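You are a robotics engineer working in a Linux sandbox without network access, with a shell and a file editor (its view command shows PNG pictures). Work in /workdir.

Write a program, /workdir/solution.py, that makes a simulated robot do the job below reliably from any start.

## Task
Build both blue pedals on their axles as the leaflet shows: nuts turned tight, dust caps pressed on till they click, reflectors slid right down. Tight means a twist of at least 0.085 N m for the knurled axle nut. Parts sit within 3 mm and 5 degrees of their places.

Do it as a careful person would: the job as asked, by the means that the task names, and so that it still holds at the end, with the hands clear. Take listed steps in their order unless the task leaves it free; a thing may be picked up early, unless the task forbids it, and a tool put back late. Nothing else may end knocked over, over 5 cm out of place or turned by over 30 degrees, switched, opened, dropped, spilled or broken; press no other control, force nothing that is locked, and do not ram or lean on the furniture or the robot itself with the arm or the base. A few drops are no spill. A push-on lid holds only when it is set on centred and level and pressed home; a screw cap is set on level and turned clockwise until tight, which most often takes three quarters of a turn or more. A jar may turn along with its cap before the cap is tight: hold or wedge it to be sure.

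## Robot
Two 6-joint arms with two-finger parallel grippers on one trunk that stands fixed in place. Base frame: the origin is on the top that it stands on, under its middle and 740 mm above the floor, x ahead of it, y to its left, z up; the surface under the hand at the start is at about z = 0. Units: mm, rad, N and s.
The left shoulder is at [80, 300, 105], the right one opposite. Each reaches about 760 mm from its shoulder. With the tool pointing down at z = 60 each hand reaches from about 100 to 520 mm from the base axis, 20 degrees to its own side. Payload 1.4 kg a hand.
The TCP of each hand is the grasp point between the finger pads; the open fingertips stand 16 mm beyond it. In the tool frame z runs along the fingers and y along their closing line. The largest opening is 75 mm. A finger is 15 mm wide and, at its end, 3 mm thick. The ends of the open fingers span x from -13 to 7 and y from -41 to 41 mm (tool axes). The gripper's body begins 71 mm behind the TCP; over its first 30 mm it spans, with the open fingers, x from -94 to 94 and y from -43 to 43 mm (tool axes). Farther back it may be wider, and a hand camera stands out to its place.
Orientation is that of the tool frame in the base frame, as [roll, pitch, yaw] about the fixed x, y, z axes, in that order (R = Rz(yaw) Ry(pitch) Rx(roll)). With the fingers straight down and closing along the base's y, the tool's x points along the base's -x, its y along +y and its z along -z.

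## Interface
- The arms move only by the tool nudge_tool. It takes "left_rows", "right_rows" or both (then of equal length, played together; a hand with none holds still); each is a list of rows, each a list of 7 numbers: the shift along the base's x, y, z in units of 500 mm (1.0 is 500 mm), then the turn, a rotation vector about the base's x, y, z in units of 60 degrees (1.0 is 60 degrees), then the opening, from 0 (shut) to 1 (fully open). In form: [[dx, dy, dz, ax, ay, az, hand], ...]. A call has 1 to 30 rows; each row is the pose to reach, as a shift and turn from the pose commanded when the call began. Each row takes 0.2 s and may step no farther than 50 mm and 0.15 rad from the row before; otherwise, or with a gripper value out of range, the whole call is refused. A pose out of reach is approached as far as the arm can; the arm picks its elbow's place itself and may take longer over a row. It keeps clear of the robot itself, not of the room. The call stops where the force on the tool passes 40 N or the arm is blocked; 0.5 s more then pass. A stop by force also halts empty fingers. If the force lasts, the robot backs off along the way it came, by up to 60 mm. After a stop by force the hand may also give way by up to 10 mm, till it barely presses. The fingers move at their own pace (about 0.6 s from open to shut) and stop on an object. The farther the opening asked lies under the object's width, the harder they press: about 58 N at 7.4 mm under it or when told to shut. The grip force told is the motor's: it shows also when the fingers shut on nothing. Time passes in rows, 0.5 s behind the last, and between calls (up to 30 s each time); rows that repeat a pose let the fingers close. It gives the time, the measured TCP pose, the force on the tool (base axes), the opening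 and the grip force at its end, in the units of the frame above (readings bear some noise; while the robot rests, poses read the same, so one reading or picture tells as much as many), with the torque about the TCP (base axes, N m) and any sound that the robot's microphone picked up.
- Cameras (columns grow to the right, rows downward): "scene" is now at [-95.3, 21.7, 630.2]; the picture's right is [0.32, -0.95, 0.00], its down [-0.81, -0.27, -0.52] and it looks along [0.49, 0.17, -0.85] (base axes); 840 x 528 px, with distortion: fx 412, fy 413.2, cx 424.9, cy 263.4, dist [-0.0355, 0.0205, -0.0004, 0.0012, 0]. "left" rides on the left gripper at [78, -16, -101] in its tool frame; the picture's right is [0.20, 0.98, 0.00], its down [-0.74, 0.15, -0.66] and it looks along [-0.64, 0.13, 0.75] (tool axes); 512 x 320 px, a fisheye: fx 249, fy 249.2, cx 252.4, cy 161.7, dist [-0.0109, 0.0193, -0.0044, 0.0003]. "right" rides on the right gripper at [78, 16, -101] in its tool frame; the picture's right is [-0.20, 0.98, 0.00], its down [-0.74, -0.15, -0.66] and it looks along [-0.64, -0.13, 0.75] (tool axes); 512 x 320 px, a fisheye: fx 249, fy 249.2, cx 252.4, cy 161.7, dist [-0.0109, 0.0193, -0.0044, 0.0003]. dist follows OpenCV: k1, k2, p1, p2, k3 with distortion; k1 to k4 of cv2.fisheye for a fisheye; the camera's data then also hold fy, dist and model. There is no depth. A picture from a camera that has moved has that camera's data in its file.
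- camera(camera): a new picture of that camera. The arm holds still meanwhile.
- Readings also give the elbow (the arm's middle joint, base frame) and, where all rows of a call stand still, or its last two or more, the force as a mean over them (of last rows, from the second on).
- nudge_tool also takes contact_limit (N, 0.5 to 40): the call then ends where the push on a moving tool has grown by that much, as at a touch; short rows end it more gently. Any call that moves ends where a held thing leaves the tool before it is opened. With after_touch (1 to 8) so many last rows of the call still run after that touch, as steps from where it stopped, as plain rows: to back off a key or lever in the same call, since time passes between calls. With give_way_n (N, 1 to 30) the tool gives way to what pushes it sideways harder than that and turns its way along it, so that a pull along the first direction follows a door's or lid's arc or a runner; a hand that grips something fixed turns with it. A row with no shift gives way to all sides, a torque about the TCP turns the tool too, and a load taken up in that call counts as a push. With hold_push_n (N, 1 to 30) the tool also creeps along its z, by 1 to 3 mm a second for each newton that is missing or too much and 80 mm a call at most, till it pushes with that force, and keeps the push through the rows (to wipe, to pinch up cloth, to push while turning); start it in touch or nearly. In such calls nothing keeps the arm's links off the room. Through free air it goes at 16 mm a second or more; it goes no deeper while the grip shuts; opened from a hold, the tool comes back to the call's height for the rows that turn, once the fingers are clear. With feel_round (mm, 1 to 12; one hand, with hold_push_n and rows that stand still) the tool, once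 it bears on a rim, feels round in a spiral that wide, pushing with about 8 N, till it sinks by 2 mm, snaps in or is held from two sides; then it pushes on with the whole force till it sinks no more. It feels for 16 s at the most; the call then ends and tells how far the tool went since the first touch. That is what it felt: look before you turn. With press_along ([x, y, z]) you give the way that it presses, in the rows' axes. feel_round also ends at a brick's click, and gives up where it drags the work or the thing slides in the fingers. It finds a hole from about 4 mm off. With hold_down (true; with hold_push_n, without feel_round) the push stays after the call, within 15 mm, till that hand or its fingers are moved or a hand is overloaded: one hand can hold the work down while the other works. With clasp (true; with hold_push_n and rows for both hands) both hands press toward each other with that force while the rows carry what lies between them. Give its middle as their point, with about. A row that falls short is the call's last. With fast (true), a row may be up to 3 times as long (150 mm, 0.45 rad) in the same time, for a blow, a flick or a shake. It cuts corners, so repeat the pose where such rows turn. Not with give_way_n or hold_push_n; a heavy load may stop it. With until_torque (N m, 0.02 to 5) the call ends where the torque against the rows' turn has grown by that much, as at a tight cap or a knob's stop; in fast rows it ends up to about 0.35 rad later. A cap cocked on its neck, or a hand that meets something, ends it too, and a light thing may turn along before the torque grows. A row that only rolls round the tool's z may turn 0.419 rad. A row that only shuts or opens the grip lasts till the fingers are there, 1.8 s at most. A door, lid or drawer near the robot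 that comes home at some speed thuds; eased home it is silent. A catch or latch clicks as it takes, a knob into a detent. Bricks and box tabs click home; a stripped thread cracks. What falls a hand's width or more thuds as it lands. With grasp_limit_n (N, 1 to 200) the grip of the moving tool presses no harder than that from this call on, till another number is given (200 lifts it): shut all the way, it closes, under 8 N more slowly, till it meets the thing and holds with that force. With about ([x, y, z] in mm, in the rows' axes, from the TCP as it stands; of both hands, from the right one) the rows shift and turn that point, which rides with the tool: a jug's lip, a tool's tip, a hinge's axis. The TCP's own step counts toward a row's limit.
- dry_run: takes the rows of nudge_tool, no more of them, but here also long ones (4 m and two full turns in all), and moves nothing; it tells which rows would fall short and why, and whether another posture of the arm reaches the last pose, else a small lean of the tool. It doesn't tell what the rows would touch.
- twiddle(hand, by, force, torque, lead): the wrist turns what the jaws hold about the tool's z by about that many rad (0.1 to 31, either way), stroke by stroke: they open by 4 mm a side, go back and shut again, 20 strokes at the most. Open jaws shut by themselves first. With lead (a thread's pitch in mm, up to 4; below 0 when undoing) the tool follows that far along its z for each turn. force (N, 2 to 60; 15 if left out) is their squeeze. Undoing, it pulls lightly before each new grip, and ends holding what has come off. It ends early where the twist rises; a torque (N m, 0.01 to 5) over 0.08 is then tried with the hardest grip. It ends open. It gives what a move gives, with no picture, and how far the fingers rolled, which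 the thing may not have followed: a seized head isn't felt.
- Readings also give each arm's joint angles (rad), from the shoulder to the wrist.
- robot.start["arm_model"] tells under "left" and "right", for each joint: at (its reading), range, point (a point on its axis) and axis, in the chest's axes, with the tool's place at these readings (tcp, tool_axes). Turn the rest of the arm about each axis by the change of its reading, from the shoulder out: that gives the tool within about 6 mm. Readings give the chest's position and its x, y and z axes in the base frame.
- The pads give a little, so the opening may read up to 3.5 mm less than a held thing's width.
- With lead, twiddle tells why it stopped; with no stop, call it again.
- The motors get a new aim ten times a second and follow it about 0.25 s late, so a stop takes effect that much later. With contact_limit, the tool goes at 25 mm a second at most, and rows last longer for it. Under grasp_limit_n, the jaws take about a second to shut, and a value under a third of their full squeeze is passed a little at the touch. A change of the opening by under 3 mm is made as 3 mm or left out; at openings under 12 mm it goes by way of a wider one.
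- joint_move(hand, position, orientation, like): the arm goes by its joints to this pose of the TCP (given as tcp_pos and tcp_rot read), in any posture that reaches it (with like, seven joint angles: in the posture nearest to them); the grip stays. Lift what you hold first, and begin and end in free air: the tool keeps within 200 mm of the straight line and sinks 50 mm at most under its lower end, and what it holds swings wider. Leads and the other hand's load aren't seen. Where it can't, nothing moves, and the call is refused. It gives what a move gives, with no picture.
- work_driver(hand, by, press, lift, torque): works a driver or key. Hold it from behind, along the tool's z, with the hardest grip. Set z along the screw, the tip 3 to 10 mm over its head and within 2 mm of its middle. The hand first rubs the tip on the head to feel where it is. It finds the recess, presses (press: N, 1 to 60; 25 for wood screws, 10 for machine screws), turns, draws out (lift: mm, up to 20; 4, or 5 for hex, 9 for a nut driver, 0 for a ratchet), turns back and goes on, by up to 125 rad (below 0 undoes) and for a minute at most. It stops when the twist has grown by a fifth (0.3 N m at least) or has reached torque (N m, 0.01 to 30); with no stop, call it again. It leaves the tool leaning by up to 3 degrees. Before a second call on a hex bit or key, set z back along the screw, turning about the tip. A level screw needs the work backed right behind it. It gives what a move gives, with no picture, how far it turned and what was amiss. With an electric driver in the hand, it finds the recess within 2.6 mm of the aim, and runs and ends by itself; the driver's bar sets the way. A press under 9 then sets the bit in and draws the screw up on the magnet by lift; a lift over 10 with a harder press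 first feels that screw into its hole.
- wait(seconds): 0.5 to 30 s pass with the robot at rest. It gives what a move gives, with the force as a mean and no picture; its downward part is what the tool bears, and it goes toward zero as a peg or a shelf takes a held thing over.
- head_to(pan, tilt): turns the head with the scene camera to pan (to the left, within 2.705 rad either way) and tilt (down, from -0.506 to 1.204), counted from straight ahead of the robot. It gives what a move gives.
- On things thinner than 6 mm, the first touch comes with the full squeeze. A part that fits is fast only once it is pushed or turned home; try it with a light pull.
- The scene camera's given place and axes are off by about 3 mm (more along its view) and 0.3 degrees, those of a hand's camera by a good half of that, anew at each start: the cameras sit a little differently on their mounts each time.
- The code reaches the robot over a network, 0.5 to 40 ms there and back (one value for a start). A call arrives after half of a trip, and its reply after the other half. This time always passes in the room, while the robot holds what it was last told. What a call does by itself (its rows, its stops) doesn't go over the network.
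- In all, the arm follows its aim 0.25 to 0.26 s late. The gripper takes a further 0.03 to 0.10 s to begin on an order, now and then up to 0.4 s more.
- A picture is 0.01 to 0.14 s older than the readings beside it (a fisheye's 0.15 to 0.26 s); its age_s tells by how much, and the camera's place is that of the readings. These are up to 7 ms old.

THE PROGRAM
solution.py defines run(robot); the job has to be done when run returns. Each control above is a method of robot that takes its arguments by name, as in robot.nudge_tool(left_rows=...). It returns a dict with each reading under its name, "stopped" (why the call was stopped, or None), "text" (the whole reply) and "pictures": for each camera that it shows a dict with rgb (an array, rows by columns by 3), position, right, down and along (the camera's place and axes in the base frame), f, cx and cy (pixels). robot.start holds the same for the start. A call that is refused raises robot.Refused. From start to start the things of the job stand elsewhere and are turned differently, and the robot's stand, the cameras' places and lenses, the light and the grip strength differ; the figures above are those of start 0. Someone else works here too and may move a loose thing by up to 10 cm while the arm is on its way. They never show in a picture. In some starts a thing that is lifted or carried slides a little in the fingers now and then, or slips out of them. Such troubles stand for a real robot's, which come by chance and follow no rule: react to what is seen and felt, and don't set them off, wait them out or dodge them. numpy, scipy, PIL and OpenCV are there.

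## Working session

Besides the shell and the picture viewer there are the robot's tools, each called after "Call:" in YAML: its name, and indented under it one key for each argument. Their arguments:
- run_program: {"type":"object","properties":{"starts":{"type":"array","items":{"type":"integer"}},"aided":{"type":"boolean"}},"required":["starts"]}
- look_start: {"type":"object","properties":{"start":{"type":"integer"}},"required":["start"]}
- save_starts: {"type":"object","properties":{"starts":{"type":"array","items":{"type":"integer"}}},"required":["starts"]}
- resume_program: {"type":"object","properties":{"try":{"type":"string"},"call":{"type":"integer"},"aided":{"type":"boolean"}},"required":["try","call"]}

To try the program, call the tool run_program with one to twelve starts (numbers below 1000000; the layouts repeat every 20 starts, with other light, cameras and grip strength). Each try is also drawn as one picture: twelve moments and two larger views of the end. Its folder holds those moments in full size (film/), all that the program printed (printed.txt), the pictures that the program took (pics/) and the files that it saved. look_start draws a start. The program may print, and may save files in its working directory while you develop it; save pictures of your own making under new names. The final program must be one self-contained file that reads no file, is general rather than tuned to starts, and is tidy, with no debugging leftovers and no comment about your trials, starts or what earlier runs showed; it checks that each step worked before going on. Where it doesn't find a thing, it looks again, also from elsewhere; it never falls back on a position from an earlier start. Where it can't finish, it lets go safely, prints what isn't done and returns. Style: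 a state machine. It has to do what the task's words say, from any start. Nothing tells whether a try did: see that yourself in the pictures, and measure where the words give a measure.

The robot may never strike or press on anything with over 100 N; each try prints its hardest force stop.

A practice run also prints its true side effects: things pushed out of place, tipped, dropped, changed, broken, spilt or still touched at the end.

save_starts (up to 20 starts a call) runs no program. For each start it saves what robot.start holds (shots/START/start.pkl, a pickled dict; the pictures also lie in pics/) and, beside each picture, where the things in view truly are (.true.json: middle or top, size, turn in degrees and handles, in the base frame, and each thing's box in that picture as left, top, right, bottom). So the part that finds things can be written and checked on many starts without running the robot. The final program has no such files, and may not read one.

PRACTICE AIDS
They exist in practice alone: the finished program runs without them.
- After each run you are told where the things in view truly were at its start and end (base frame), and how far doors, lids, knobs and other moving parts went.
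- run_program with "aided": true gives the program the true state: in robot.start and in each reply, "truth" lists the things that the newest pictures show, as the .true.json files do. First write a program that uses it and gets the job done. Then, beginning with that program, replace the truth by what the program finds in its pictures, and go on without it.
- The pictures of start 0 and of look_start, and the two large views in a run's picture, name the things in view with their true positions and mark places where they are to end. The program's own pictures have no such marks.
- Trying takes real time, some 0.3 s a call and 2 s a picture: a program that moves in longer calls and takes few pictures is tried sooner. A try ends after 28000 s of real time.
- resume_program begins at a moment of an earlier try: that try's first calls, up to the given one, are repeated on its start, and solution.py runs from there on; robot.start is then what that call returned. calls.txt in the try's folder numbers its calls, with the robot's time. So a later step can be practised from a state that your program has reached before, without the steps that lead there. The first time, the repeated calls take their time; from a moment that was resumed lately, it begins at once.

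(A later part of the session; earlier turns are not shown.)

```bash
cd /workdir && cat src/g_hand.py src/h_plan.py
```

```text
# ---------------------------------------------------------------- moving a hand

class Trouble(Exception):
    """A step did not go as planned."""


class Hand:
    """Moves one arm to true poses, making up for the friction and play of its soft joints."""

    DOWNWARD = np.array([1, 1, 1, -1, 1, 1])

    def __init__(self, robot, world, side):
        self.robot, self.world, self.side, self.arm = robot, world, side, world.arms[side]
        self.extra_lead = np.array([-Arm.BACKLASH, Arm.BACKLASH])
        self.in_step = False
        self.held = None
        self.sounds, self.bumps = [], []

    @property
    def pose(self):
        return self.world.pose(self.side)

    @property
    def q(self):
        return self.world.angles(self.side)

    @property
    def own(self):
        """Pose of the held thing in the tool's axes."""
        return inverse(self.pose) @ self.world.pose(self.held)

    @property
    def pads(self):
        """The middle of the pads in the held thing's axes: y along their closing line, z along the thing."""
        tool = inverse(self.own)
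        return upright(*carry(tool, (2, 0, 12)), np.arctan2(-tool[0, 1], tool[1, 1]))

    @property
    def overhang(self):
        """How much lower on the held thing the fingertips are than planned."""
        return max(0.0, GRIPS[self.held.kind][0] - carry(inverse(self.own), (7, 0, 16))[2])

    @property
    def heard_click(self):
        return any("snap" in sound or "click" in sound for sound in self.sounds)

    def grips(self, thing):
        """Whether the fingers are as far apart as a thing is wide."""
        return -3.8 < self.arm.width - GRIPS[thing.kind][1] < 2

    def joints(self, pose, seed=None):
        q = self.world.joints_for(self.side, pose, self.q if seed is None else seed)
        if self.arm.room(q) < 0.005:
            raise Trouble("a pose is out of reach")
        return q

    def outlook(self, outward, reach, height, lean, roll=0):
        """Joint angles for a place about the arm's foot; degrees count away from the other arm."""
        heading, roll = np.radians([outward, roll]) * (1 if self.side == "left" else -1)
        place = carry(upright(*self.arm.foot[:2], 0, heading), (reach, 0, height))
        return self.arm.joints_for(frame(place, tool_axes(heading, np.radians(lean), roll)))

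    def points(self, width=None):
        """Points of the gripper and of what it holds, in the tool's axes."""
        points = gripper_points(self.side, self.arm.width if width is None else width)
        if self.held:
            edges = np.vstack([solid.edges[::3, :3] for solid in self.held.shape.solids])
            points = np.vstack([points, carry(self.own, edges)])
        return points

    # ---- commands

    def leading(self, q, ways=0.0):
        """The command that draws each joint to q from one side, or lets it rest there."""
        low, high = self.extra_lead
        command = q - Arm.SAG + (high + low) / 2 + ways * (self.arm.friction(q) + (high - low) / 2)
        return np.clip(command, self.arm.limits[:, 0] + 0.003, self.arm.limits[:, 1] - 0.003)

    def learn(self, goal, ways):
        """Lead further next time where a sliding joint fell short."""
        miss = difference(self.arm.pose(goal), self.arm.pose(self.q))
        if np.linalg.norm(miss[:3]) > 22 or np.linalg.norm(miss[3:]) > 0.1:
            self.in_step = False
            raise Trouble("something holds the arm back")
        short = np.clip(goal - self.q, -0.008, 0.008) * np.abs(ways)
        self.extra_lead[np.int32(ways > 0), range(6)] += short / 5
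        self.extra_lead = np.clip(self.extra_lead, -0.018, 0.018)

    def send(self, commands, opening=None, **options):
        """Play joint commands as rows."""
        arm, steps, last = self.arm, [], self.arm.command
        arm.opening = arm.opening if opening is None else opening
        for command in commands:
            step = difference(arm.pose(command), arm.pose(last))
            count = int(max(np.linalg.norm(step[:3]) / 32, np.linalg.norm(step[3:]) / 0.11,
                            np.abs(command - last).max() / 0.13)) + 1
            steps += list(np.linspace(last, command, count + 1)[1:])
            last = command
        for first in range(0, len(steps), 30):
            part = steps[first:first + 30]
            rows = arm.rows(part, [arm.opening] * len(part))
            reply = self.robot.nudge_tool(**{self.side + "_rows": rows}, **options)
            self.world.read(self.side, reply, part)
            self.sounds.append(str(reply.get("heard")))
            if reply["stopped"] or "out of reach" in reply["text"]:
                arm.command, self.in_step = self.leading(arm.q), False
                raise Trouble(reply["stopped"] or "the arm fell short")
            arm.command = part[-1]
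        return reply

    def get_in_step(self, q):
        """Give the arm an absolute command, so that the rows count from a known one."""
        told = self.arm.pose(q)
        reply = self.robot.joint_move(hand=self.side, position=told[:3, 3].tolist(),
                                      orientation=Rotation.from_matrix(told[:3, :3]).as_euler("xyz").tolist(),
                                      like=np.insert(q, 2, 0.0).tolist())
        self.world.read(self.side, reply)
        self.arm.command, self.in_step = q, True

    def meets_robot(self, q):
        """Whether the robot would stop short of these joint angles, to keep clear of its own body."""
        above = self.lifted(q, 80) - np.eye(6)[2] * 0.2
        rows = self.arm.rows([above, self.leading(q, 1.5 * self.DOWNWARD)], [45, 45])
        return "body" in self.robot.dry_run(**{self.side + "_rows": rows})["text"]

    def follow(self, path, opening=None, rest=3):
        """Draw the joints along a path; tells the reply and the way that each joint went last."""
        place, ways, commands = self.q, np.zeros(6), []
        for index, q in enumerate(path):
            ahead = path[min(index + 2, len(path) - 1)] - place
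            wanted = np.sign(np.where(np.abs(q - place) > 0.002, q - place, ahead * (np.abs(ahead) > 0.002)))
            ways = np.where(wanted != 0, wanted, ways)
            if not commands:
                commands.append(self.leading(place, 0.85 * ways))
            place = np.where(ways != 0, q, place)
            commands.append(self.leading(place, ways))
        return self.send(commands + commands[-1:] * rest, opening), ways

    # ---- moves

    def through(self, poses):
        """Move the tool through poses that lie close together."""
        path = [self.q]
        for pose in poses:
            path.append(self.joints(pose, path[-1]))
        return self.follow(path[1:])[0]

    def glide(self, goal, pace=4.0):
        """Move the tool straight to a pose."""
        first = self.pose
        step = difference(goal, first)
        count = int(max(np.linalg.norm(step[:3]), 150 * np.linalg.norm(step[3:])) / pace) + 1
        return self.through([between(first, goal, share) for share in np.linspace(0, 1, count + 1)[1:]])

    def lifted(self, q, rise):
        """Joint angles with the tool higher up: straight above if the arm can, else by its shoulder."""
        tool = self.world.tool_at(self.side, q)
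        higher = self.world.joints_for(self.side, shifted(tool, UP * rise), q)
        if self.arm.room(higher) > min(0.05, self.arm.room(q) - 0.01):
            return higher
        return q - np.eye(6)[1] * rise / max(np.linalg.norm((tool[:3, 3] - self.arm.foot)[:2]), 200)

    def rise(self, least=0.0):
        """Draw the tool and what it holds up out of whatever is round them."""
        gap = Room(self.world).gaps(carry(self.pose, self.points()))[2]
        rises = np.linspace(0, max(least, 8 - gap), int(max(least, 8 - gap) / 6) + 2)[1:]
        if rises[-1] > 0:
            self.follow([self.lifted(self.q, rise) for rise in rises])

    def comes_loose(self):
        """Pull lightly; tells whether the held thing follows."""
        self.relax()
        before = self.pose[2, 3]
        self.follow([self.lifted(self.q, rise) for rise in (5, 10, 15, 20)])
        if self.pose[2, 3] > before + 7:
            return True
        self.relax()
        return False

    def route(self, goal, opening):
        """Corners of a way over everything between, and over where a pedal body might have been put."""
        room, start = Room(self.world), self.q
        points = np.vstack([self.points(), self.points(opening)])

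        def placed(q):
            return carry(self.world.tool_at(self.side, q), points)

        firsts, lasts = ([self.lifted(q, max(0, height - placed(q)[:, 2].min())) for height in range(90, 280, 15)]
                         for q in (start, goal))
        pairs = sorted(product(range(len(firsts)), repeat=2), key=lambda pair: (max(pair), -min(pair)))
        shares = np.linspace(0, 1, int(np.abs(goal - start).max() / 0.03) + 2)
        for margin, (first, last) in product((16, 6), ((firsts[i], lasts[j]) for i, j in pairs)):
            ends = [min(room.clearance(placed(q)), margin) for q in (start, goal)]
            needed = np.interp(shares, (0, 0.15, 0.85, 1), (ends[0], margin, margin, ends[1]))
            if all(room.clearance(placed(first + (last - first) * share)) >= least
                   for share, least in zip(shares, needed)):
                return [start, first, last, goal]
        raise Trouble("no free way")

    def travel(self, goal, opening=None):
        """Go to joint angles through free air."""
        corners = self.route(goal, opening)
        legs = [(one, other) for one, other in zip(corners, corners[1:]) if np.abs(other - one).max() > 1e-3]
        path = [q for one, other in legs for q in np.linspace(one, other, int(np.abs(other - one).max() / 0.07) + 2)[1:]]
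        ways = self.follow(path or [goal], opening)[1]
        if legs:
            self.learn(goal, ways * (np.abs(goal - legs[-1][0]) > 0.03))

    def park(self):
        parked = self.outlook(20, 270, 215, 18)
        if np.abs(parked - self.q).max() > 0.08:
            self.travel(parked)

    def settle(self, goal, within, point=(0, 0, 10), tries=8):
        """Come down to a pose, each joint from its side, till a point of the tool is where it should be."""
        q, ways = self.joints(goal), self.DOWNWARD
        for attempt in range(tries):
            back, end = q - 0.012 * ways, self.leading(q, ways)
            self.send([self.leading(back, -ways)] * 2 + list(np.linspace(self.leading(back, ways), end, 4)) + [end] * 3)
            self.learn(q, ways)
            miss = carry(self.pose, point) - carry(goal, point)
            if np.linalg.norm(miss * (1, 1, 0.4)) < within * (1 + attempt / tries):
                break

    def press(self, goal, force):
        """Push the held thing straight down where it stands, by bending each joint as that force would."""
        q = self.joints(goal)
        levers = self.arm.jacobian(q, carry(self.arm.pose(q), self.own[:3, 3]))[2] / 1000
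        command = self.leading(q, self.DOWNWARD * [0, 1, 1, 1, 0, 0]) - force * levers / Arm.STIFFNESS
        return self.send(list(np.linspace(self.arm.command, command, 4)[1:]) + [command] * 3)

    def relax(self):
        """Stop pushing."""
        self.send(list(np.linspace(self.arm.command, self.leading(self.q), 6)[1:]) + [self.leading(self.q)])
        self.send([self.leading(self.q)] * 2)

    def shut(self, force):
        self.send([self.leading(self.q)] * 7, 0, grasp_limit_n=force)

    def open(self, width):
        self.send([self.leading(self.q)] * 4, width)

    def take(self, thing):
        """From now on a thing rides between the pads, square to them."""
        picture = self.look(thing)
        own = inverse(self.pose) @ self.world.pose(thing)
        axes = turn(np.cross(own[:3, 2], unit(own[:3, 2] * (1, 0, 1)))) @ own[:3, :3]
        if thing.kind == "reflector":
            axes = turn(np.cross(axes[:, 0], (0, np.sign(axes[1, 0]), 0))) @ axes
        pinched = UP * (GRIPS[thing.kind][0] + 3)
        base = frame(carry(own, pinched) * (1, 0, 1) - axes @ pinched, axes)
        self.held = self.world.put(thing, base, [0, 0, 0, 0, 0, 0.02], self.side)
        self.world.loosen(thing, [0.6, 0.15, 0.3, 0.003, 0.01 if thing.kind == "body" else 0.004, 0.003], self.pads)
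        self.world.observe(picture, [thing])

    # ---- looking

    def look(self, without=None):
        """Take a picture, and take in what it shows of the known things."""
        picture = self.world.picture(self.side, self.robot.camera(camera=self.side)["pictures"][self.side])
        things = [thing for thing in self.world.things if thing is not without]
        self.world.observe(picture, things + self.world.fingers[self.side])
        return picture

    def watch(self):
        """Look, and see whether the held thing has slid."""
        if not self.grips(self.held):
            raise Trouble("the " + self.held.kind + " has slipped out")
        picture = self.look(self.held)
        for shift, pitch in ((1.5, 0.06), (4.0, 0.2)) if self.held.kind in OBLONG else ((1.5, 0.01),):
            if self.world.seek(picture, self.held, [shift, 0.1, shift + 2.5, 0.003, pitch, 0.02], self.pads, 0.13, False):
                break


# ---------------------------------------------------------------- choosing a hand and a grip

FINGER_ROOM = 14.0
LEANS = np.radians([12, 18, 24, 30, 36])
HEADINGS = np.radians(np.arange(-180, 180, 15))

Transfer = namedtuple("Transfer", "cost thing seat hand lean first last")


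def level(pose):
    return upright(*pose[:3, 3], yaw_of(pose))


class Seat:
    """A place for one part, with the heights of its foot where it enters, is let go and comes to rest."""

    def __init__(self, world, kind, carrier, base, heights):
        self.world, self.kind, self.carrier, self.base = world, kind, carrier, base
        self.entry, self.low, self.home = heights
        self.part, self.fastened = None, kind not in ("nut", "cap")

    def pose(self, height):
        pose = level(self.world.pose(self.carrier) @ self.base)
        pose[2, 3] = height
        return pose

    def place_of(self, thing):
        """Where the foot of a thing is: across the seat, and its height."""
        return carry(inverse(self.pose(0)), self.world.pose(thing)[:3, 3])

    def blocked_by(self, thing):
        return thing.carrier not in SIDES and np.linalg.norm(self.place_of(thing)[:2]) < 8

    def vacant(self):
        return not any(self.blocked_by(thing) for thing in self.world.known(self.kind))

    def fits(self, thing):
        """Whether a thing is somewhere on its way into the seat."""
        place = self.place_of(thing)
        return np.linalg.norm(place[:2]) < 2.5 and self.home - 4 < place[2] < self.entry + 4

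    def holds(self, thing):
        """Whether a thing rests in the seat; a nut may still be at the start of its thread."""
        pose = inverse(self.pose(0)) @ self.world.pose(thing)
        top = {"nut": self.low + 1.3, "green": self.home + 2.8}.get(self.kind, self.home + 2)
        square = self.kind not in OBLONG or abs(wrapped(yaw_of(pose), np.pi)) < 0.12
        return self.fits(thing) and pose[2, 3] < top and pose[2, 2] > 0.995 and square


def rack_seats(world, kind):
    return [Seat(world, kind, rack, upright(x, 0), (24, z, z))
            for rack in world.known("rack") for x, z in RACK_PLACES.get(kind, [])]


def spots(world, thing, yaw):
    """Where a thing can be set down: a reflector in the rack, the rest on the table where both arms reach."""
    if thing.kind == "reflector":
        return [seat for seat in rack_seats(world, thing.kind) if seat.vacant()]
    room, size = Room(world, [thing]), np.abs(thing.shape.corners[:, :2]).max()
    places = [(x, y) for x, y in lattice((130, 340, 8), (-150, 150, 11), (0, 0, 1))[:, :2]
              if room.gaps(circle(x, y, 0, size + 5)[:, :3])[4] > -17 and room.gaps(np.array([[x, y, 0]]))[5] > -27]
    places.sort(key=lambda place: np.hypot(place[0] - 220, place[1]))
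    heights = (8, max(0, 1 - GRIPS[thing.kind][0]), 0)
    return [Seat(world, thing.kind, None, upright(x, y, 0, yaw), heights) for x, y in places[:12]]


def footing(world, thing):
    """The level pose of a thing, raised as far as it takes to keep the fingertips off what it stands on."""
    return shifted(level(world.pose(thing)), UP * max(0.0, 2 - GRIPS[thing.kind][0]) * (thing.carrier is None))


def grip_pose(kind, heading, lean):
    """The tool, leaning toward heading, on a thing that stands at the origin."""
    axes = tool_axes(heading, lean)
    tip = carry(upright(0, 0, 0, heading), (4.8 * lean - 5, 0, GRIPS[kind][0]))
    return frame(tip - axes @ (7, 0, 16), axes)


def stance_cost(hand, room, poses, width, target=None):
    """How awkward it is for a hand to take these poses, one after the other, and to see a target from them."""
    points, q, cost = gripper_points(hand.side, width), None, 0.0
    for pose in poses:
        q = hand.world.joints_for(hand.side, pose, q)
        spare, placed = hand.arm.room(q), carry(pose, points)
        clearance = room.clearance(placed) if spare > 0.06 else 0
        from_robot = min(np.linalg.norm(placed[:, :2] - post, axis=1).min() for post in (hand.arm.foot[:2], (0, 0)))
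        if clearance <= 0 or from_robot < 50 or from_robot < 110 and hand.meets_robot(q):
            return np.inf
        reach, doubt = np.linalg.norm((pose[:3, 3] - hand.arm.foot)[:2]), 0
        if target is not None:
            sight = np.linspace(target, (pose @ hand.world.mounts[hand.side])[:3, 3], 40)[3:]
            likeness = [difference(pose, bump) / ([30] * 3 + [0.3] * 3) for bump in hand.bumps]
            doubt = (room.gaps(sight)[1] < 0) + sum(np.exp(-like @ like) for like in likeness)
        cost = max(cost, 0.06 / spare + 1.5 / clearance + 0.5 * q[5] ** 2 + max(0, reach - 450) / 120
                   + max(0, 1 - from_robot / 110) + 3 * doubt)
    return cost


def outward(hand, pose):
    """Heading from the arm's foot to a pose, counted from that pose's own axes."""
    return np.arctan2(*(pose[:3, 3] - hand.arm.foot)[1::-1]) - yaw_of(pose)


def stances(hand, room, kind, pose, rises, lean, target=None):
    """Cost of each heading, counted from the thing's own axes, for gripping it at a pose and above."""
    costs = np.full(len(HEADINGS), np.inf)
    for index, heading in enumerate(HEADINGS):
        across_faces = abs(wrapped(heading - np.pi / 2, np.pi)) < 1e-6
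        if abs(wrapped(heading - outward(hand, pose))) < 1.75 and (kind != "reflector" or across_faces):
            tool = level(pose) @ grip_pose(kind, heading, lean)
            costs[index] = stance_cost(hand, room, [shifted(tool, UP * rise) for rise in rises],
                                       GRIPS[kind][1] + FINGER_ROOM, target)
    return costs


def transfers(hands, things, seats):
    """The easiest transfer of each thing to each seat."""
    world, kind = hands[0].world, things[0].kind
    rooms, empty = {thing: Room(world, [thing]) for thing in things}, Room(world, things)
    hover = SHAPES[kind].height - GRIPS[kind][0] + 25
    turned = (np.abs(wrapped(HEADINGS[:, None] - HEADINGS, np.pi)) > 1e-6) & (kind in OBLONG)
    best = {pair: Transfer(np.inf, *pair, None, 0, 0, 0) for pair in product(things, seats)}
    for hand, lean in product(hands, LEANS):
        ends = {seat: stances(hand, empty, kind, seat.pose(seat.entry), (15, max(seat.low - seat.entry, -60)), lean)
                for seat in seats}
        for thing in things:
            top = carry(world.pose(thing), UP * thing.shape.height)
            starts = stances(hand, rooms[thing], kind, footing(world, thing), (0, hover), lean, top)
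            for seat in seats:
                costs = np.where(turned, np.inf, starts[:, None] + ends[seat]) + 2 * lean
                first, last = np.unravel_index(costs.argmin(), costs.shape)
                if costs.min() < best[thing, seat].cost:
                    best[thing, seat] = Transfer(costs.min(), thing, seat, hand, lean, HEADINGS[first], HEADINGS[last])
    return best


def next_transfer(hands, things, seats):
    """The easiest transfer in the easiest way of sharing the things out among the seats."""
    best = transfers(hands, things, seats)
    costs = np.array([[min(best[thing, seat].cost, 100) for seat in seats] for thing in things])
    return min((best[things[row], seats[column]] for row, column in zip(*linear_sum_assignment(costs))),
               key=lambda transfer: transfer.cost)


def stopover(hands, thing, seat):
    """A transfer to a spot from which a thing may be easier to bring to its seat."""
    for spot in spots(seat.world, thing, yaw_of(seat.pose(0))):
        transfer = transfers(hands, [thing], [spot])[thing, spot]
        if np.isfinite(transfer.cost):
            return transfer
    raise Trouble("no hand can take the " + thing.kind)


def best_view(hands, seat):
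    """A hand, and a pose for it from which its camera sees into a seat."""
    room, views = Room(seat.world), []
    pose = seat.pose(seat.entry + SHAPES[seat.kind].height - GRIPS[seat.kind][0] + 15)
    for hand, lean in product(hands, LEANS):
        costs = stances(hand, room, seat.kind, pose, (0,), lean)
        views.append((costs.min(), hand, pose @ grip_pose(seat.kind, HEADINGS[costs.argmin()], lean)))
    cost, hand, tool = min(views, key=lambda view: view[0])
    return (hand, tool) if np.isfinite(cost) else None


def best_turning(hands, seat):
    """Hand, lean and headings for the longest easy clockwise stroke on the nut of a seat."""
    room, pose, best = Room(seat.world, [seat.part]), seat.pose(seat.home), (0.0,)
    for hand, lean in product(hands, LEANS):
        sides = []
        for step in np.radians([5, -5]):
            heading = outward(hand, pose)
            for _ in range(12):
                tool = pose @ grip_pose("nut", heading + step, lean)
                if stance_cost(hand, room, [tool, shifted(tool, UP * 22)], GRIPS["nut"][1] + FINGER_ROOM) > 2.6:
                    break
                heading += step
            sides.append(heading)
        merit = sides[0] - sides[1] - 1.5 * lean + 1
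        if sides[0] - sides[1] > 0.5 and merit > best[0]:
            best = merit, hand, lean, *sides
    if not best[0]:
        raise Trouble("no hand can turn the nut")
    return best[1:]
```

```bash
cd /workdir && cat src/a_base.py src/c_shapes.py src/e_find.py src/f_room.py
```

```text
from collections import namedtuple
from itertools import product

import cv2
import numpy as np
from scipy.ndimage import gaussian_filter1d
from scipy.optimize import linear_sum_assignment
from scipy.spatial import ConvexHull
from scipy.spatial.transform import Rotation

SIDES = ("left", "right")
UP = np.array([0.0, 0.0, 1.0])


# ---------------------------------------------------------------- poses

def turn(vector):
    """Rotation matrix of a rotation vector."""
    return cv2.Rodrigues(np.array(vector, float))[0]


def turn_of(matrix):
    """Rotation vector of a rotation matrix."""
    return Rotation.from_matrix(matrix[:3, :3]).as_rotvec()


def frame(position=(0, 0, 0), rotation=None):
    pose = np.eye(4)
    pose[:3, 3] = position
    if rotation is not None:
        pose[:3, :3] = rotation
    return pose


def upright(x, y, z=0.0, yaw=0.0):
    return frame((x, y, z), turn(UP * yaw))


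def nudged(six):
    return frame(six[:3], turn(six[3:]))


def inverse(pose):
    return frame(-pose[:3, :3].T @ pose[:3, 3], pose[:3, :3].T)


def carry(pose, points):
    return np.asarray(points, float) @ pose[:3, :3].T + pose[:3, 3]


def shifted(pose, shift):
    return frame(pose[:3, 3] + shift, pose[:3, :3])


def difference(goal, pose):
    """Shift and turn, in outer axes, that lead from pose to goal."""
    return np.r_[goal[:3, 3] - pose[:3, 3], turn_of(goal[:3, :3] @ pose[:3, :3].T)]


def between(first, last, share):
    step = difference(last, first) * share
    return frame(first[:3, 3] + step[:3], turn(step[3:]) @ first[:3, :3])


def yaw_of(pose):
    return np.arctan2(pose[1, 0], pose[0, 0])


def wrapped(angle, period=2 * np.pi):
    return (angle + period / 2) % period - period / 2


def unit(vectors):
    return vectors / (np.linalg.norm(vectors, axis=-1, keepdims=True) + 1e-12)


def tool_axes(heading, lean, roll=0.0):
    """Fingers down, leaning out toward heading, then rolled about themselves."""
    return turn(UP * heading) @ turn((0, -lean, 0)) @ np.diag([-1.0, 1, -1]) @ turn(UP * roll)


# ---------------------------------------------------------------- arms

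class Arm:
    """Kinematics of one arm, its readings and the command that it was last given."""

    JOINTS = [0, 1, 3, 4, 5, 6]
    STIFFNESS = np.array([80.0, 80, 80, 10, 10, 10])
    FRICTION = np.array([8.0, 2, 19, 23, 15, 13]) / 1000
    FRICTION_BY_LOAD = np.array([0.0, 3.2, 0, 0, 0, 0]) / 1000
    SAG = np.array([0.0, 3, 4, 0, 0, 0]) / 1000
    BACKLASH = np.array([3.2, 1.4, 0.6, 1.2, 2.4, 1.5]) / 1000

    def __init__(self, start, side):
        model = start["arm_model"][side]
        chest = np.array(start["chest position"], float).round()
        self.side = side
        self.home = np.array(model["at"])[self.JOINTS]
        self.limits = np.array(model["range"])[self.JOINTS]
        self.points = np.array(model["point"])[self.JOINTS] + chest
        self.axes = unit(np.array(model["axis"])[self.JOINTS])
        self.rest = frame(np.array(model["tcp"]) + chest,
                          Rotation.from_matrix(np.array(model["tool_axes"]).T).as_matrix())
        self.foot = self.points[0]
        self.read(start)
        self.command = self.q.copy()
        self.opening = self.width
        self.play = np.zeros(6)

    def chain(self, q):
        """Tool pose, and each joint's axis and place."""
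        rotation, shift = np.eye(3), np.zeros(3)
        axes, points = np.empty((6, 3)), np.empty((6, 3))
        for i in range(6):
            axes[i] = rotation @ self.axes[i]
            points[i] = rotation @ self.points[i] + shift
            rotation = rotation @ turn(self.axes[i] * (q[i] - self.home[i]))
            shift = points[i] - rotation @ self.points[i]
        return frame(shift, rotation) @ self.rest, axes, points

    def pose(self, q):
        return self.chain(q)[0]

    def jacobian(self, q, point=None):
        tool, axes, points = self.chain(q)
        point = tool[:3, 3] if point is None else point
        return np.vstack([np.cross(axes, point - points).T, axes.T])

    def joints_for(self, goal, q=None):
        """Joint angles that reach a pose, or None."""
        if q is None:
            heading = np.arctan2(*(goal[:3, 3] - self.foot)[1::-1])
            roll = wrapped(np.arctan2(-goal[1, 0], -goal[0, 0]) - heading)
            q = self.home.copy()
            q[0], q[5] = heading * self.axes[0, 2], roll * np.sign(self.axes[5, 2])
        for _ in range(40):
            tool, axes, points = self.chain(q)
            error = difference(goal, tool)
            if np.abs(error[:3]).max() < 2e-3 and np.abs(error[3:]).max() < 2e-5:
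                return q
            jacobian = np.vstack([np.cross(axes, tool[:3, 3] - points).T, axes.T])
            step = np.linalg.lstsq(jacobian, error, rcond=None)[0]
            q = q + step * min(1.0, 0.4 / np.abs(step).max())
        return None

    def room(self, q):
        """Distance of the nearest joint from its limit."""
        return -1.0 if q is None else min((q - self.limits[:, 0]).min(), (self.limits[:, 1] - q).min())

    def weight_torque(self, q):
        tool, axes, points = self.chain(q)
        masses = ((1, 1.3, (points[1] + points[2]) / 2), (2, 1.0, (points[2] + points[3]) / 2),
                  (3, 0.45, (points[3] + points[4]) / 2), (4, 0.4, points[5]),
                  (5, 0.7, carry(tool, (-25, 0, -105))))
        torque = np.zeros(6)
        for link, mass, centre in masses:
            lever = centre - points[:link + 1]
            torque[:link + 1] += mass * 9.81e-3 * (axes[:link + 1, 1] * lever[:, 0] - axes[:link + 1, 0] * lever[:, 1])
        return torque

    def read(self, reply):
        """Blend the rounded pose and joint readings into one set of joint angles."""
        told = frame(reply[self.side + "_tcp_pos"],
                     Rotation.from_euler("xyz", reply[self.side + "_tcp_rot"]).as_matrix())
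        q = np.array(reply[self.side + "_joint angles"], float)[self.JOINTS]
        weights = 1 / np.r_[[0.12] * 3, [0.0008] * 3, [0.0006] * 6]
        rows = np.vstack([self.jacobian(q), np.eye(6)]) * weights[:, None]
        error = np.r_[difference(told, self.pose(q)), np.zeros(6)] * weights
        self.q = q + np.linalg.lstsq(rows, error, rcond=None)[0]
        self.width = float(reply[self.side + "_width"])
        self.grip = float(reply[self.side + "_gripper_force"])

    def friction(self, q):
        """How far each command has to lead its joint before that slides."""
        return self.FRICTION + self.FRICTION_BY_LOAD * np.abs(self.weight_torque(q))

    def take_up_play(self, start, commands):
        """Follow where each link sits in its backlash, from -1 to 1, through a move that began at start."""
        place, link, friction = start, start + self.play * self.BACKLASH, self.friction(self.q)
        for command in commands:
            place = np.clip(place, command + self.SAG - friction, command + self.SAG + friction)
            dragged = np.clip(link, place - self.BACKLASH, place + self.BACKLASH)
            link = np.where(np.abs(place - self.q) > 0.006, dragged, link)
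        self.play = np.clip((link - self.q) / self.BACKLASH, -1, 1)

    def rows(self, commands, openings):
        """Rows of nudge_tool for a list of joint commands."""
        origin = self.pose(self.command)
        scale = np.r_[[500.0] * 3, [np.radians(60)] * 3]
        return [(difference(self.pose(q), origin) / scale).tolist() + [float(np.clip(opening / 75, 0, 1))]
                for q, opening in zip(commands, openings)]


# ---------------------------------------------------------------- the things of the job

AXLE_SPACING, AXLE_TOP, SHOULDER, COLLAR = 70.0, 128.0, 106.0, 34.0
SLOT_SPACING = 37.2
RACK_PLACES = {"red": [(-110, 13), (110, 13)], "green": [(-165, 13), (165, 13)],
               "reflector": [(-54, 5), (-18, 5), (18, 5), (54, 5)]}
# kind: height of the fingertips above its foot, and its width between the fingers
GRIPS = {"red": (-1.5, 22.0), "green": (1.0, 19.0), "body": (66.5, 26.3), "nut": (2.0, 18.0), "cap": (6.0, 27.0),
         "reflector": (30.0, 7.0)}
OBLONG = ("body", "reflector")
BOARDS = ("jig", "rack")


def finger_shape(sign):
    rings = ((16, -3.6, 2.7), (6, -13.0, 4.55), (-10, -25.1, 7.4), (-48, -53.0, 23.5))
    blade = [Hull([(x, sign * y, z) for z, far, thick in rings[i:i + 2] for x in (7, far) for y in (0, thick)])
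             for i in range(3)]
    root = [Box(-20, sign * 11, 60, 30, -75, -48), Box(-20, -sign * 10, 62, 65, -75, -61)]
    return Shape(blade + root, [(blade[:2], "wood", FALLS)])


def jig_shape():
    ends = (-AXLE_SPACING, AXLE_SPACING)
    collars = [Rod(x, 0, 15.0, 19.4, COLLAR) for x in ends]
    shafts = [Rod(x, 0, 12.0, COLLAR, SHOULDER) for x in ends]
    tips = [Rod(x, 0, 7.8, SHOULDER, AXLE_TOP) for x in ends]
    posts = [Box(x, y, 12.1, 5.6, 19.4, 49.9) for x in (-107.1, 107.1) for y in (-18.3, 18.3)]
    screws = np.vstack([circle(x, y, 20.4, 3.7) for x in (-121.1, 0, 121.1) for y in (-22.9, 22.9)])
    screws[:, 6] /= 2
    marks = [(rectangle(0, 0, 19.4, 259.8, 63.7), "wood", RISES), (screws, "blue", RISES)]
    marks += [(rectangle(*post.middle[:2], 49.9, 12.1, 5.6), "wood", RISES) for post in posts]
    return Shape([Box(0, 0, 259.8, 63.7, 0, 19.4)] + collars + shafts + tips + posts,
                 [(collars, "wood", FALLS), (tips, "wood", CHANGES)], marks)


def rack_shape():
    stands = [Rod(x, 0, 14, 0, z) for x, z in RACK_PLACES["red"] + RACK_PLACES["green"]]
    marks = [(rectangle(0, 0, 5.0, 370, 35.7), "wood", RISES), (rectangle(0, 0, 23.7, 150, 36), "wood", RISES)]
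    return Shape([Box(0, 0, 370, 35.7, 0, 5.0), Box(0, 0, 150, 36, 0, 23.7)] + stands, [], marks)


def body_shape():
    solids = [Rod(0, 0, 28.0, 0, 10.5), Rod(0, 0, 19.6, 10.5, 70.1), Rod(0, 0, 26.3, 70.1, 78.0),
              Box(0, 0, 60.8, 15.6, 0.7, 7.7), Box(0, 0, 60.8, 15.6, 56.6, 64.0)]
    solids += [Box(x, 0, 12.6, 23.7, 0.8, 64.1) for x in (-36.7, 36.7)]
    slots = [(rectangle(x, 0, 64.1, 8.0, 16.7), "light", FALLS) for x in (-SLOT_SPACING, SLOT_SPACING)]
    return Shape(solids, [(solids, "blue", RISES)], [(circle(0, 0, 75.4, 5.7), "light", FALLS)] + slots)


def bearing_shape(colour, diameter, height, seal, bore):
    marks = [(circle(0, 0, height, seal), channel, STRIPE) for channel in (colour, "dark")]
    marks += [(circle(0, 0, height - 0.8, bore), "steel", FALLS)]
    return Shape([Rod(0, 0, diameter, 0, height)], [], marks)


def nut_shape():
    rim = circle(0, 0, 10.9, 8.55)
    marks = [(rim, "steel", RISES), (rim, "wood", CHANGES), (circle(0, 0, 10.6, 3.9), "steel", FALLS)]
    far_marks = [(circle(0, 0, 10.2, 8.45), "steel", RISES), (circle(0, 0, 9.9, 3.7), "light", FALLS)]
    return Shape([Rod(0, 0, 17.1, 0, 10.9)], [], marks, far_marks)


def cap_shape():
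    solids = [Rod(0, 0, 26.3, 0, 19.3)]
    return Shape(solids, [(solids, "wood", FALLS)])


def reflector_shape():
    rings = ((0, 2.5, 6.8), (2.5, 3.5, 7.9), (61.5, 3.5, 7.9), (64, 2.5, 6.8))
    solids = [Hull([(i * x, j * y, z) for z, x, y in rings for i in (-1, 1) for j in (-1, 1)])]
    return Shape(solids, [(solids, "orange", RISES)], [(rectangle(0, 0, 64, 5.0, 13.6), "wood", CHANGES)])


FINGERS = {sign: finger_shape(sign) for sign in (-1, 1)}
SHAPES = {"jig": jig_shape(), "rack": rack_shape(), "body": body_shape(), "nut": nut_shape(), "cap": cap_shape(),
          "red": bearing_shape("red", 22, 8, 8.62, 6.15), "green": bearing_shape("green", 19, 7, 6.72, 4.1),
          "reflector": reflector_shape()}


# ---------------------------------------------------------------- finding things on the table

CELL = 2.0
TABLE_GRID = np.mgrid[70:650:CELL, -440:440:CELL].transpose(1, 2, 0)

# kind: channel, its change from the table's value, and the height, length and width of the patch that it makes
PATCHES = {"jig": ("wood", 30, 19, 260, 64), "rack": ("wood", 25, 10, 370, 36), "body": ("blue", 90, 40, 70, 36),
           "cap": ("wood", -50, 12, 26, 26), "nut": ("steel", 25, 8, 16, 16), "red": ("red", 12, 7, 20, 20),
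           "green": ("green", 12, 6, 18, 18), "reflector": ("orange", 50, 25, 16, 16)}


def relief(world, things):
    """How high these things stand in each cell."""
    heights = np.zeros(TABLE_GRID.shape[:2], np.float32)
    for thing in things:
        pose = world.pose(thing)
        for solid in thing.shape.solids:
            corners, patch = carry(pose, solid.corners), np.zeros_like(heights)
            cells = np.int32((corners[:, :2] - TABLE_GRID[0, 0])[:, ::-1] / CELL * 16)
            cv2.fillConvexPoly(patch, cv2.convexHull(cells), corners[:, 2].max(), shift=4)
            heights = np.maximum(heights, patch)
    return heights


def top_view(world, picture, heights):
    """Evenly lit colours at these heights, the cells that no known thing hides, and how unlike the table they are."""
    shape = TABLE_GRID.shape[:2]
    rays = carry(inverse(world.pose(picture)), np.dstack([TABLE_GRID, np.broadcast_to(heights, shape)]).reshape(-1, 3))
    pixels = picture.pixels(rays)
    to_parts, depth = (world.depth(picture, unit(rays), world.x, world.known(*kinds)) for kinds in (GRIPS, BOARDS))
    free = (picture.shows(pixels) & np.isinf(to_parts) & (depth > np.linalg.norm(rays, axis=1) + 5)).reshape(shape)
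    colours = sampled(picture.rgb, pixels.reshape(TABLE_GRID.shape))
    smooth = cv2.GaussianBlur(colours, (0, 0), 1.0)
    unlike = np.abs(smooth @ Picture.CHANNELS["steel"]) * Picture.TABLE.sum() / (smooth.sum(2) + 10)
    bare = np.float32(free & np.isinf(depth).reshape(shape) & (unlike < 14))[..., None]
    around = cv2.blur(np.dstack([colours * bare, bare]), (61, 61)) + 0.01 * np.r_[Picture.TABLE, 1]
    return np.float32(colours * Picture.TABLE * around[..., 3:] / around[..., :3]), free, unlike


def clutter_heights(world, picture):
    """A careful guess of how high unknown things stand: leaflets rise steeply, the rest lies low."""
    colours, free, unlike = top_view(world, picture, 0.0)
    free = cv2.erode(np.uint8(free), np.ones((7, 7)))
    strange = cv2.morphologyEx(free * (unlike > 24), cv2.MORPH_OPEN, np.ones((4, 4)))
    paper = strange * (colours.min(2) > 115) * (TABLE_GRID[..., 0] > 400)
    paper, leaflets = cv2.morphologyEx(paper, cv2.MORPH_OPEN, np.ones((6, 6))), np.zeros_like(strange)
    for outline in cv2.findContours(paper, cv2.RETR_EXTERNAL, cv2.CHAIN_APPROX_SIMPLE)[0]:
        if cv2.contourArea(outline) > 400:
            cv2.fillConvexPoly(leaflets, cv2.convexHull(outline), 1)
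    return 25.0 * (strange | leaflets) + 3.5 * CELL * cv2.distanceTransform(leaflets, cv2.DIST_L2, 3)


def seeds(world, picture, kind, count):
    """Poses at which a view from above has the patch that a kind of thing would make."""
    channel, change, height, length, width = PATCHES[kind]
    floors = relief(world, world.known(*BOARDS)) * (length < 30)
    colours, free, unlike = top_view(world, picture, floors + height)
    view = np.float32(np.clip((colours - Picture.TABLE) @ Picture.CHANNELS[channel] / change, -0.3, 1) * free)
    crowd = np.maximum(view, cv2.morphologyEx(np.uint8(free & (unlike > 24)), cv2.MORPH_OPEN, np.ones((14, 14))))
    reach = int(length / 2 / CELL) + 8
    cells = np.mgrid[-reach:reach + 1, -reach:reach + 1].transpose(1, 2, 0) * CELL
    yaws = [0.0] if length == width else np.arange(0, np.pi, 24 / length)
    scores = []
    for yaw in yaws:
        beyond = np.abs(cells @ turn(UP * yaw)[:2, :2]) - [length / 2, width / 2]
        beyond = np.linalg.norm(cells, axis=2) - length / 2 if length == width else beyond.max(2)
        inner, outer = beyond < 0, (beyond > 3) & (beyond < 12)
        scores.append(cv2.filter2D(view, -1, inner / inner.sum()) - cv2.filter2D(crowd, -1, outer / outer.sum()))
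    open_table = cv2.dilate(np.float32(world.clutter), np.ones((length // 8,) * 2)) < 50
    open_table &= (floors < 25) & (np.abs(TABLE_GRID[..., 1]) < 385)
    best, turned = np.max(scores, axis=0) * open_table, np.argmax(scores, axis=0)
    best = np.where(world.refuted(kind, TABLE_GRID), 0, best)
    for _ in range(count):
        cell = np.unravel_index(best.argmax(), best.shape)
        if best[cell] < 0.15:
            return
        yield upright(*TABLE_GRID[cell], floors[cell], yaws[turned[cell]])
        best[np.linalg.norm(TABLE_GRID - TABLE_GRID[cell], axis=2) < width] = 0


def on_table(shift, yaw):
    """Spread of a thing that stands on the table."""
    return [shift, shift, 0.02, 1e-4, 1e-4, yaw]


def find(world, picture, thing):
    """Take a thing into the world where it matches a picture best; tells whether it is there."""
    kind, best = thing.kind, (0.5, None)
    spread = {"jig": on_table(4, 0.04), "rack": [14, 5, 0.02, 1e-4, 1e-4, 0.04], "body": on_table(8, 0.25),
              "reflector": on_table(8, 0.4)}.get(kind, on_table(4, 1e-4))
    turns = np.arange(4) * np.pi / 4 if kind in ("body", "reflector") else [0.0]
    taken = [world.pose(other)[:2, 3] for other in world.known(*GRIPS) if kind in GRIPS]
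    for seed in list(seeds(world, picture, kind, 16 if len(turns) == 1 else 4)):
        for yaw in turns:
            world.put(thing, seed @ upright(0, 0, 0, yaw), spread)
            x, _, match, evidence = world.fit(picture, [thing])
            score, pose = match[0] * evidence[0] / (evidence[0] + 1), world.pose(thing, x)
            if score > best[0] and all(np.linalg.norm(pose[:2, 3] - place) > 15 for place in taken):
                best = score, pose
        if best[0] > 0.65:
            break
    world.drop(thing)
    if best[1] is not None:
        world.observe(picture, [world.put(thing, best[1], spread)], 0.0)
    return best[1] is not None


# ---------------------------------------------------------------- room to move

def lattice(*spans):
    return np.stack(np.meshgrid(*(np.linspace(*span) for span in spans)), axis=-1).reshape(-1, 3)


def gripper_points(side, width):
    """Points on the fingers, the gripper, its camera and the wrist, in the tool's axes."""
    points = []
    for sign, finger in FINGERS.items():
        blade = np.vstack([solid.edges[::2, :3] for solid in finger.solids[:3]] + [finger.solids[0].corners])
        root = lattice((-87, 10, 13), (-4 * sign, 26 * sign, 5), (-46, -46, 1))
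        points.append(np.vstack([blade, root]) + (0, sign * width / 2, 0))
    camera = -16 if side == "left" else 16
    points += [lattice((-87, 12, 12), (-44, 44, 11), (-62, -62, 1)),
               lattice((-97, 12, 13), (-44, 44, 11), (-71, -71, 1)),
               lattice((10, 66, 8), (camera - 10, camera + 10, 3), (-104, -104, 1)),
               lattice((66, 98, 5), (camera - 12, camera + 12, 4), (-96, -120, 4)),
               lattice((-97, -12, 4), (-40, 40, 4), (-90, -140, 3)),
               lattice((-115, -10, 4), (-32, 32, 3), (-150, -260, 4))]
    return np.vstack(points)


class Room:
    """Heights of everything that stands on the table, grown by several margins."""

    MARGINS = (1, 3, 6, 10, 16, 26)

    def __init__(self, world, without=()):
        standing = [thing for thing in world.things if thing not in without and thing.carrier not in SIDES]
        heights = np.float32(np.maximum(world.clutter, relief(world, standing)))
        discs = [cv2.getStructuringElement(cv2.MORPH_ELLIPSE, (int(margin / CELL) * 2 + 1,) * 2)
                 for margin in self.MARGINS]
        self.heights = np.array([cv2.dilate(heights, disc) + margin for disc, margin in zip(discs, self.MARGINS)])

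    def gaps(self, points):
        """For each margin, how far the points stay above what is under them."""
        cells = np.clip(np.rint((points[:, :2] - TABLE_GRID[0, 0]) / CELL).astype(int), 0,
                        np.array(TABLE_GRID.shape[:2]) - 1)
        return (points[:, 2] - self.heights[:, cells[:, 0], cells[:, 1]]).min(1)

    def clearance(self, points):
        """The widest margin that these points keep."""
        kept = (self.gaps(points) > 0).sum()
        from_head_pole = np.linalg.norm(points[:, :2], axis=1).min() - 40
        return min(self.MARGINS[kept - 1] if kept else 0, from_head_pole)
```

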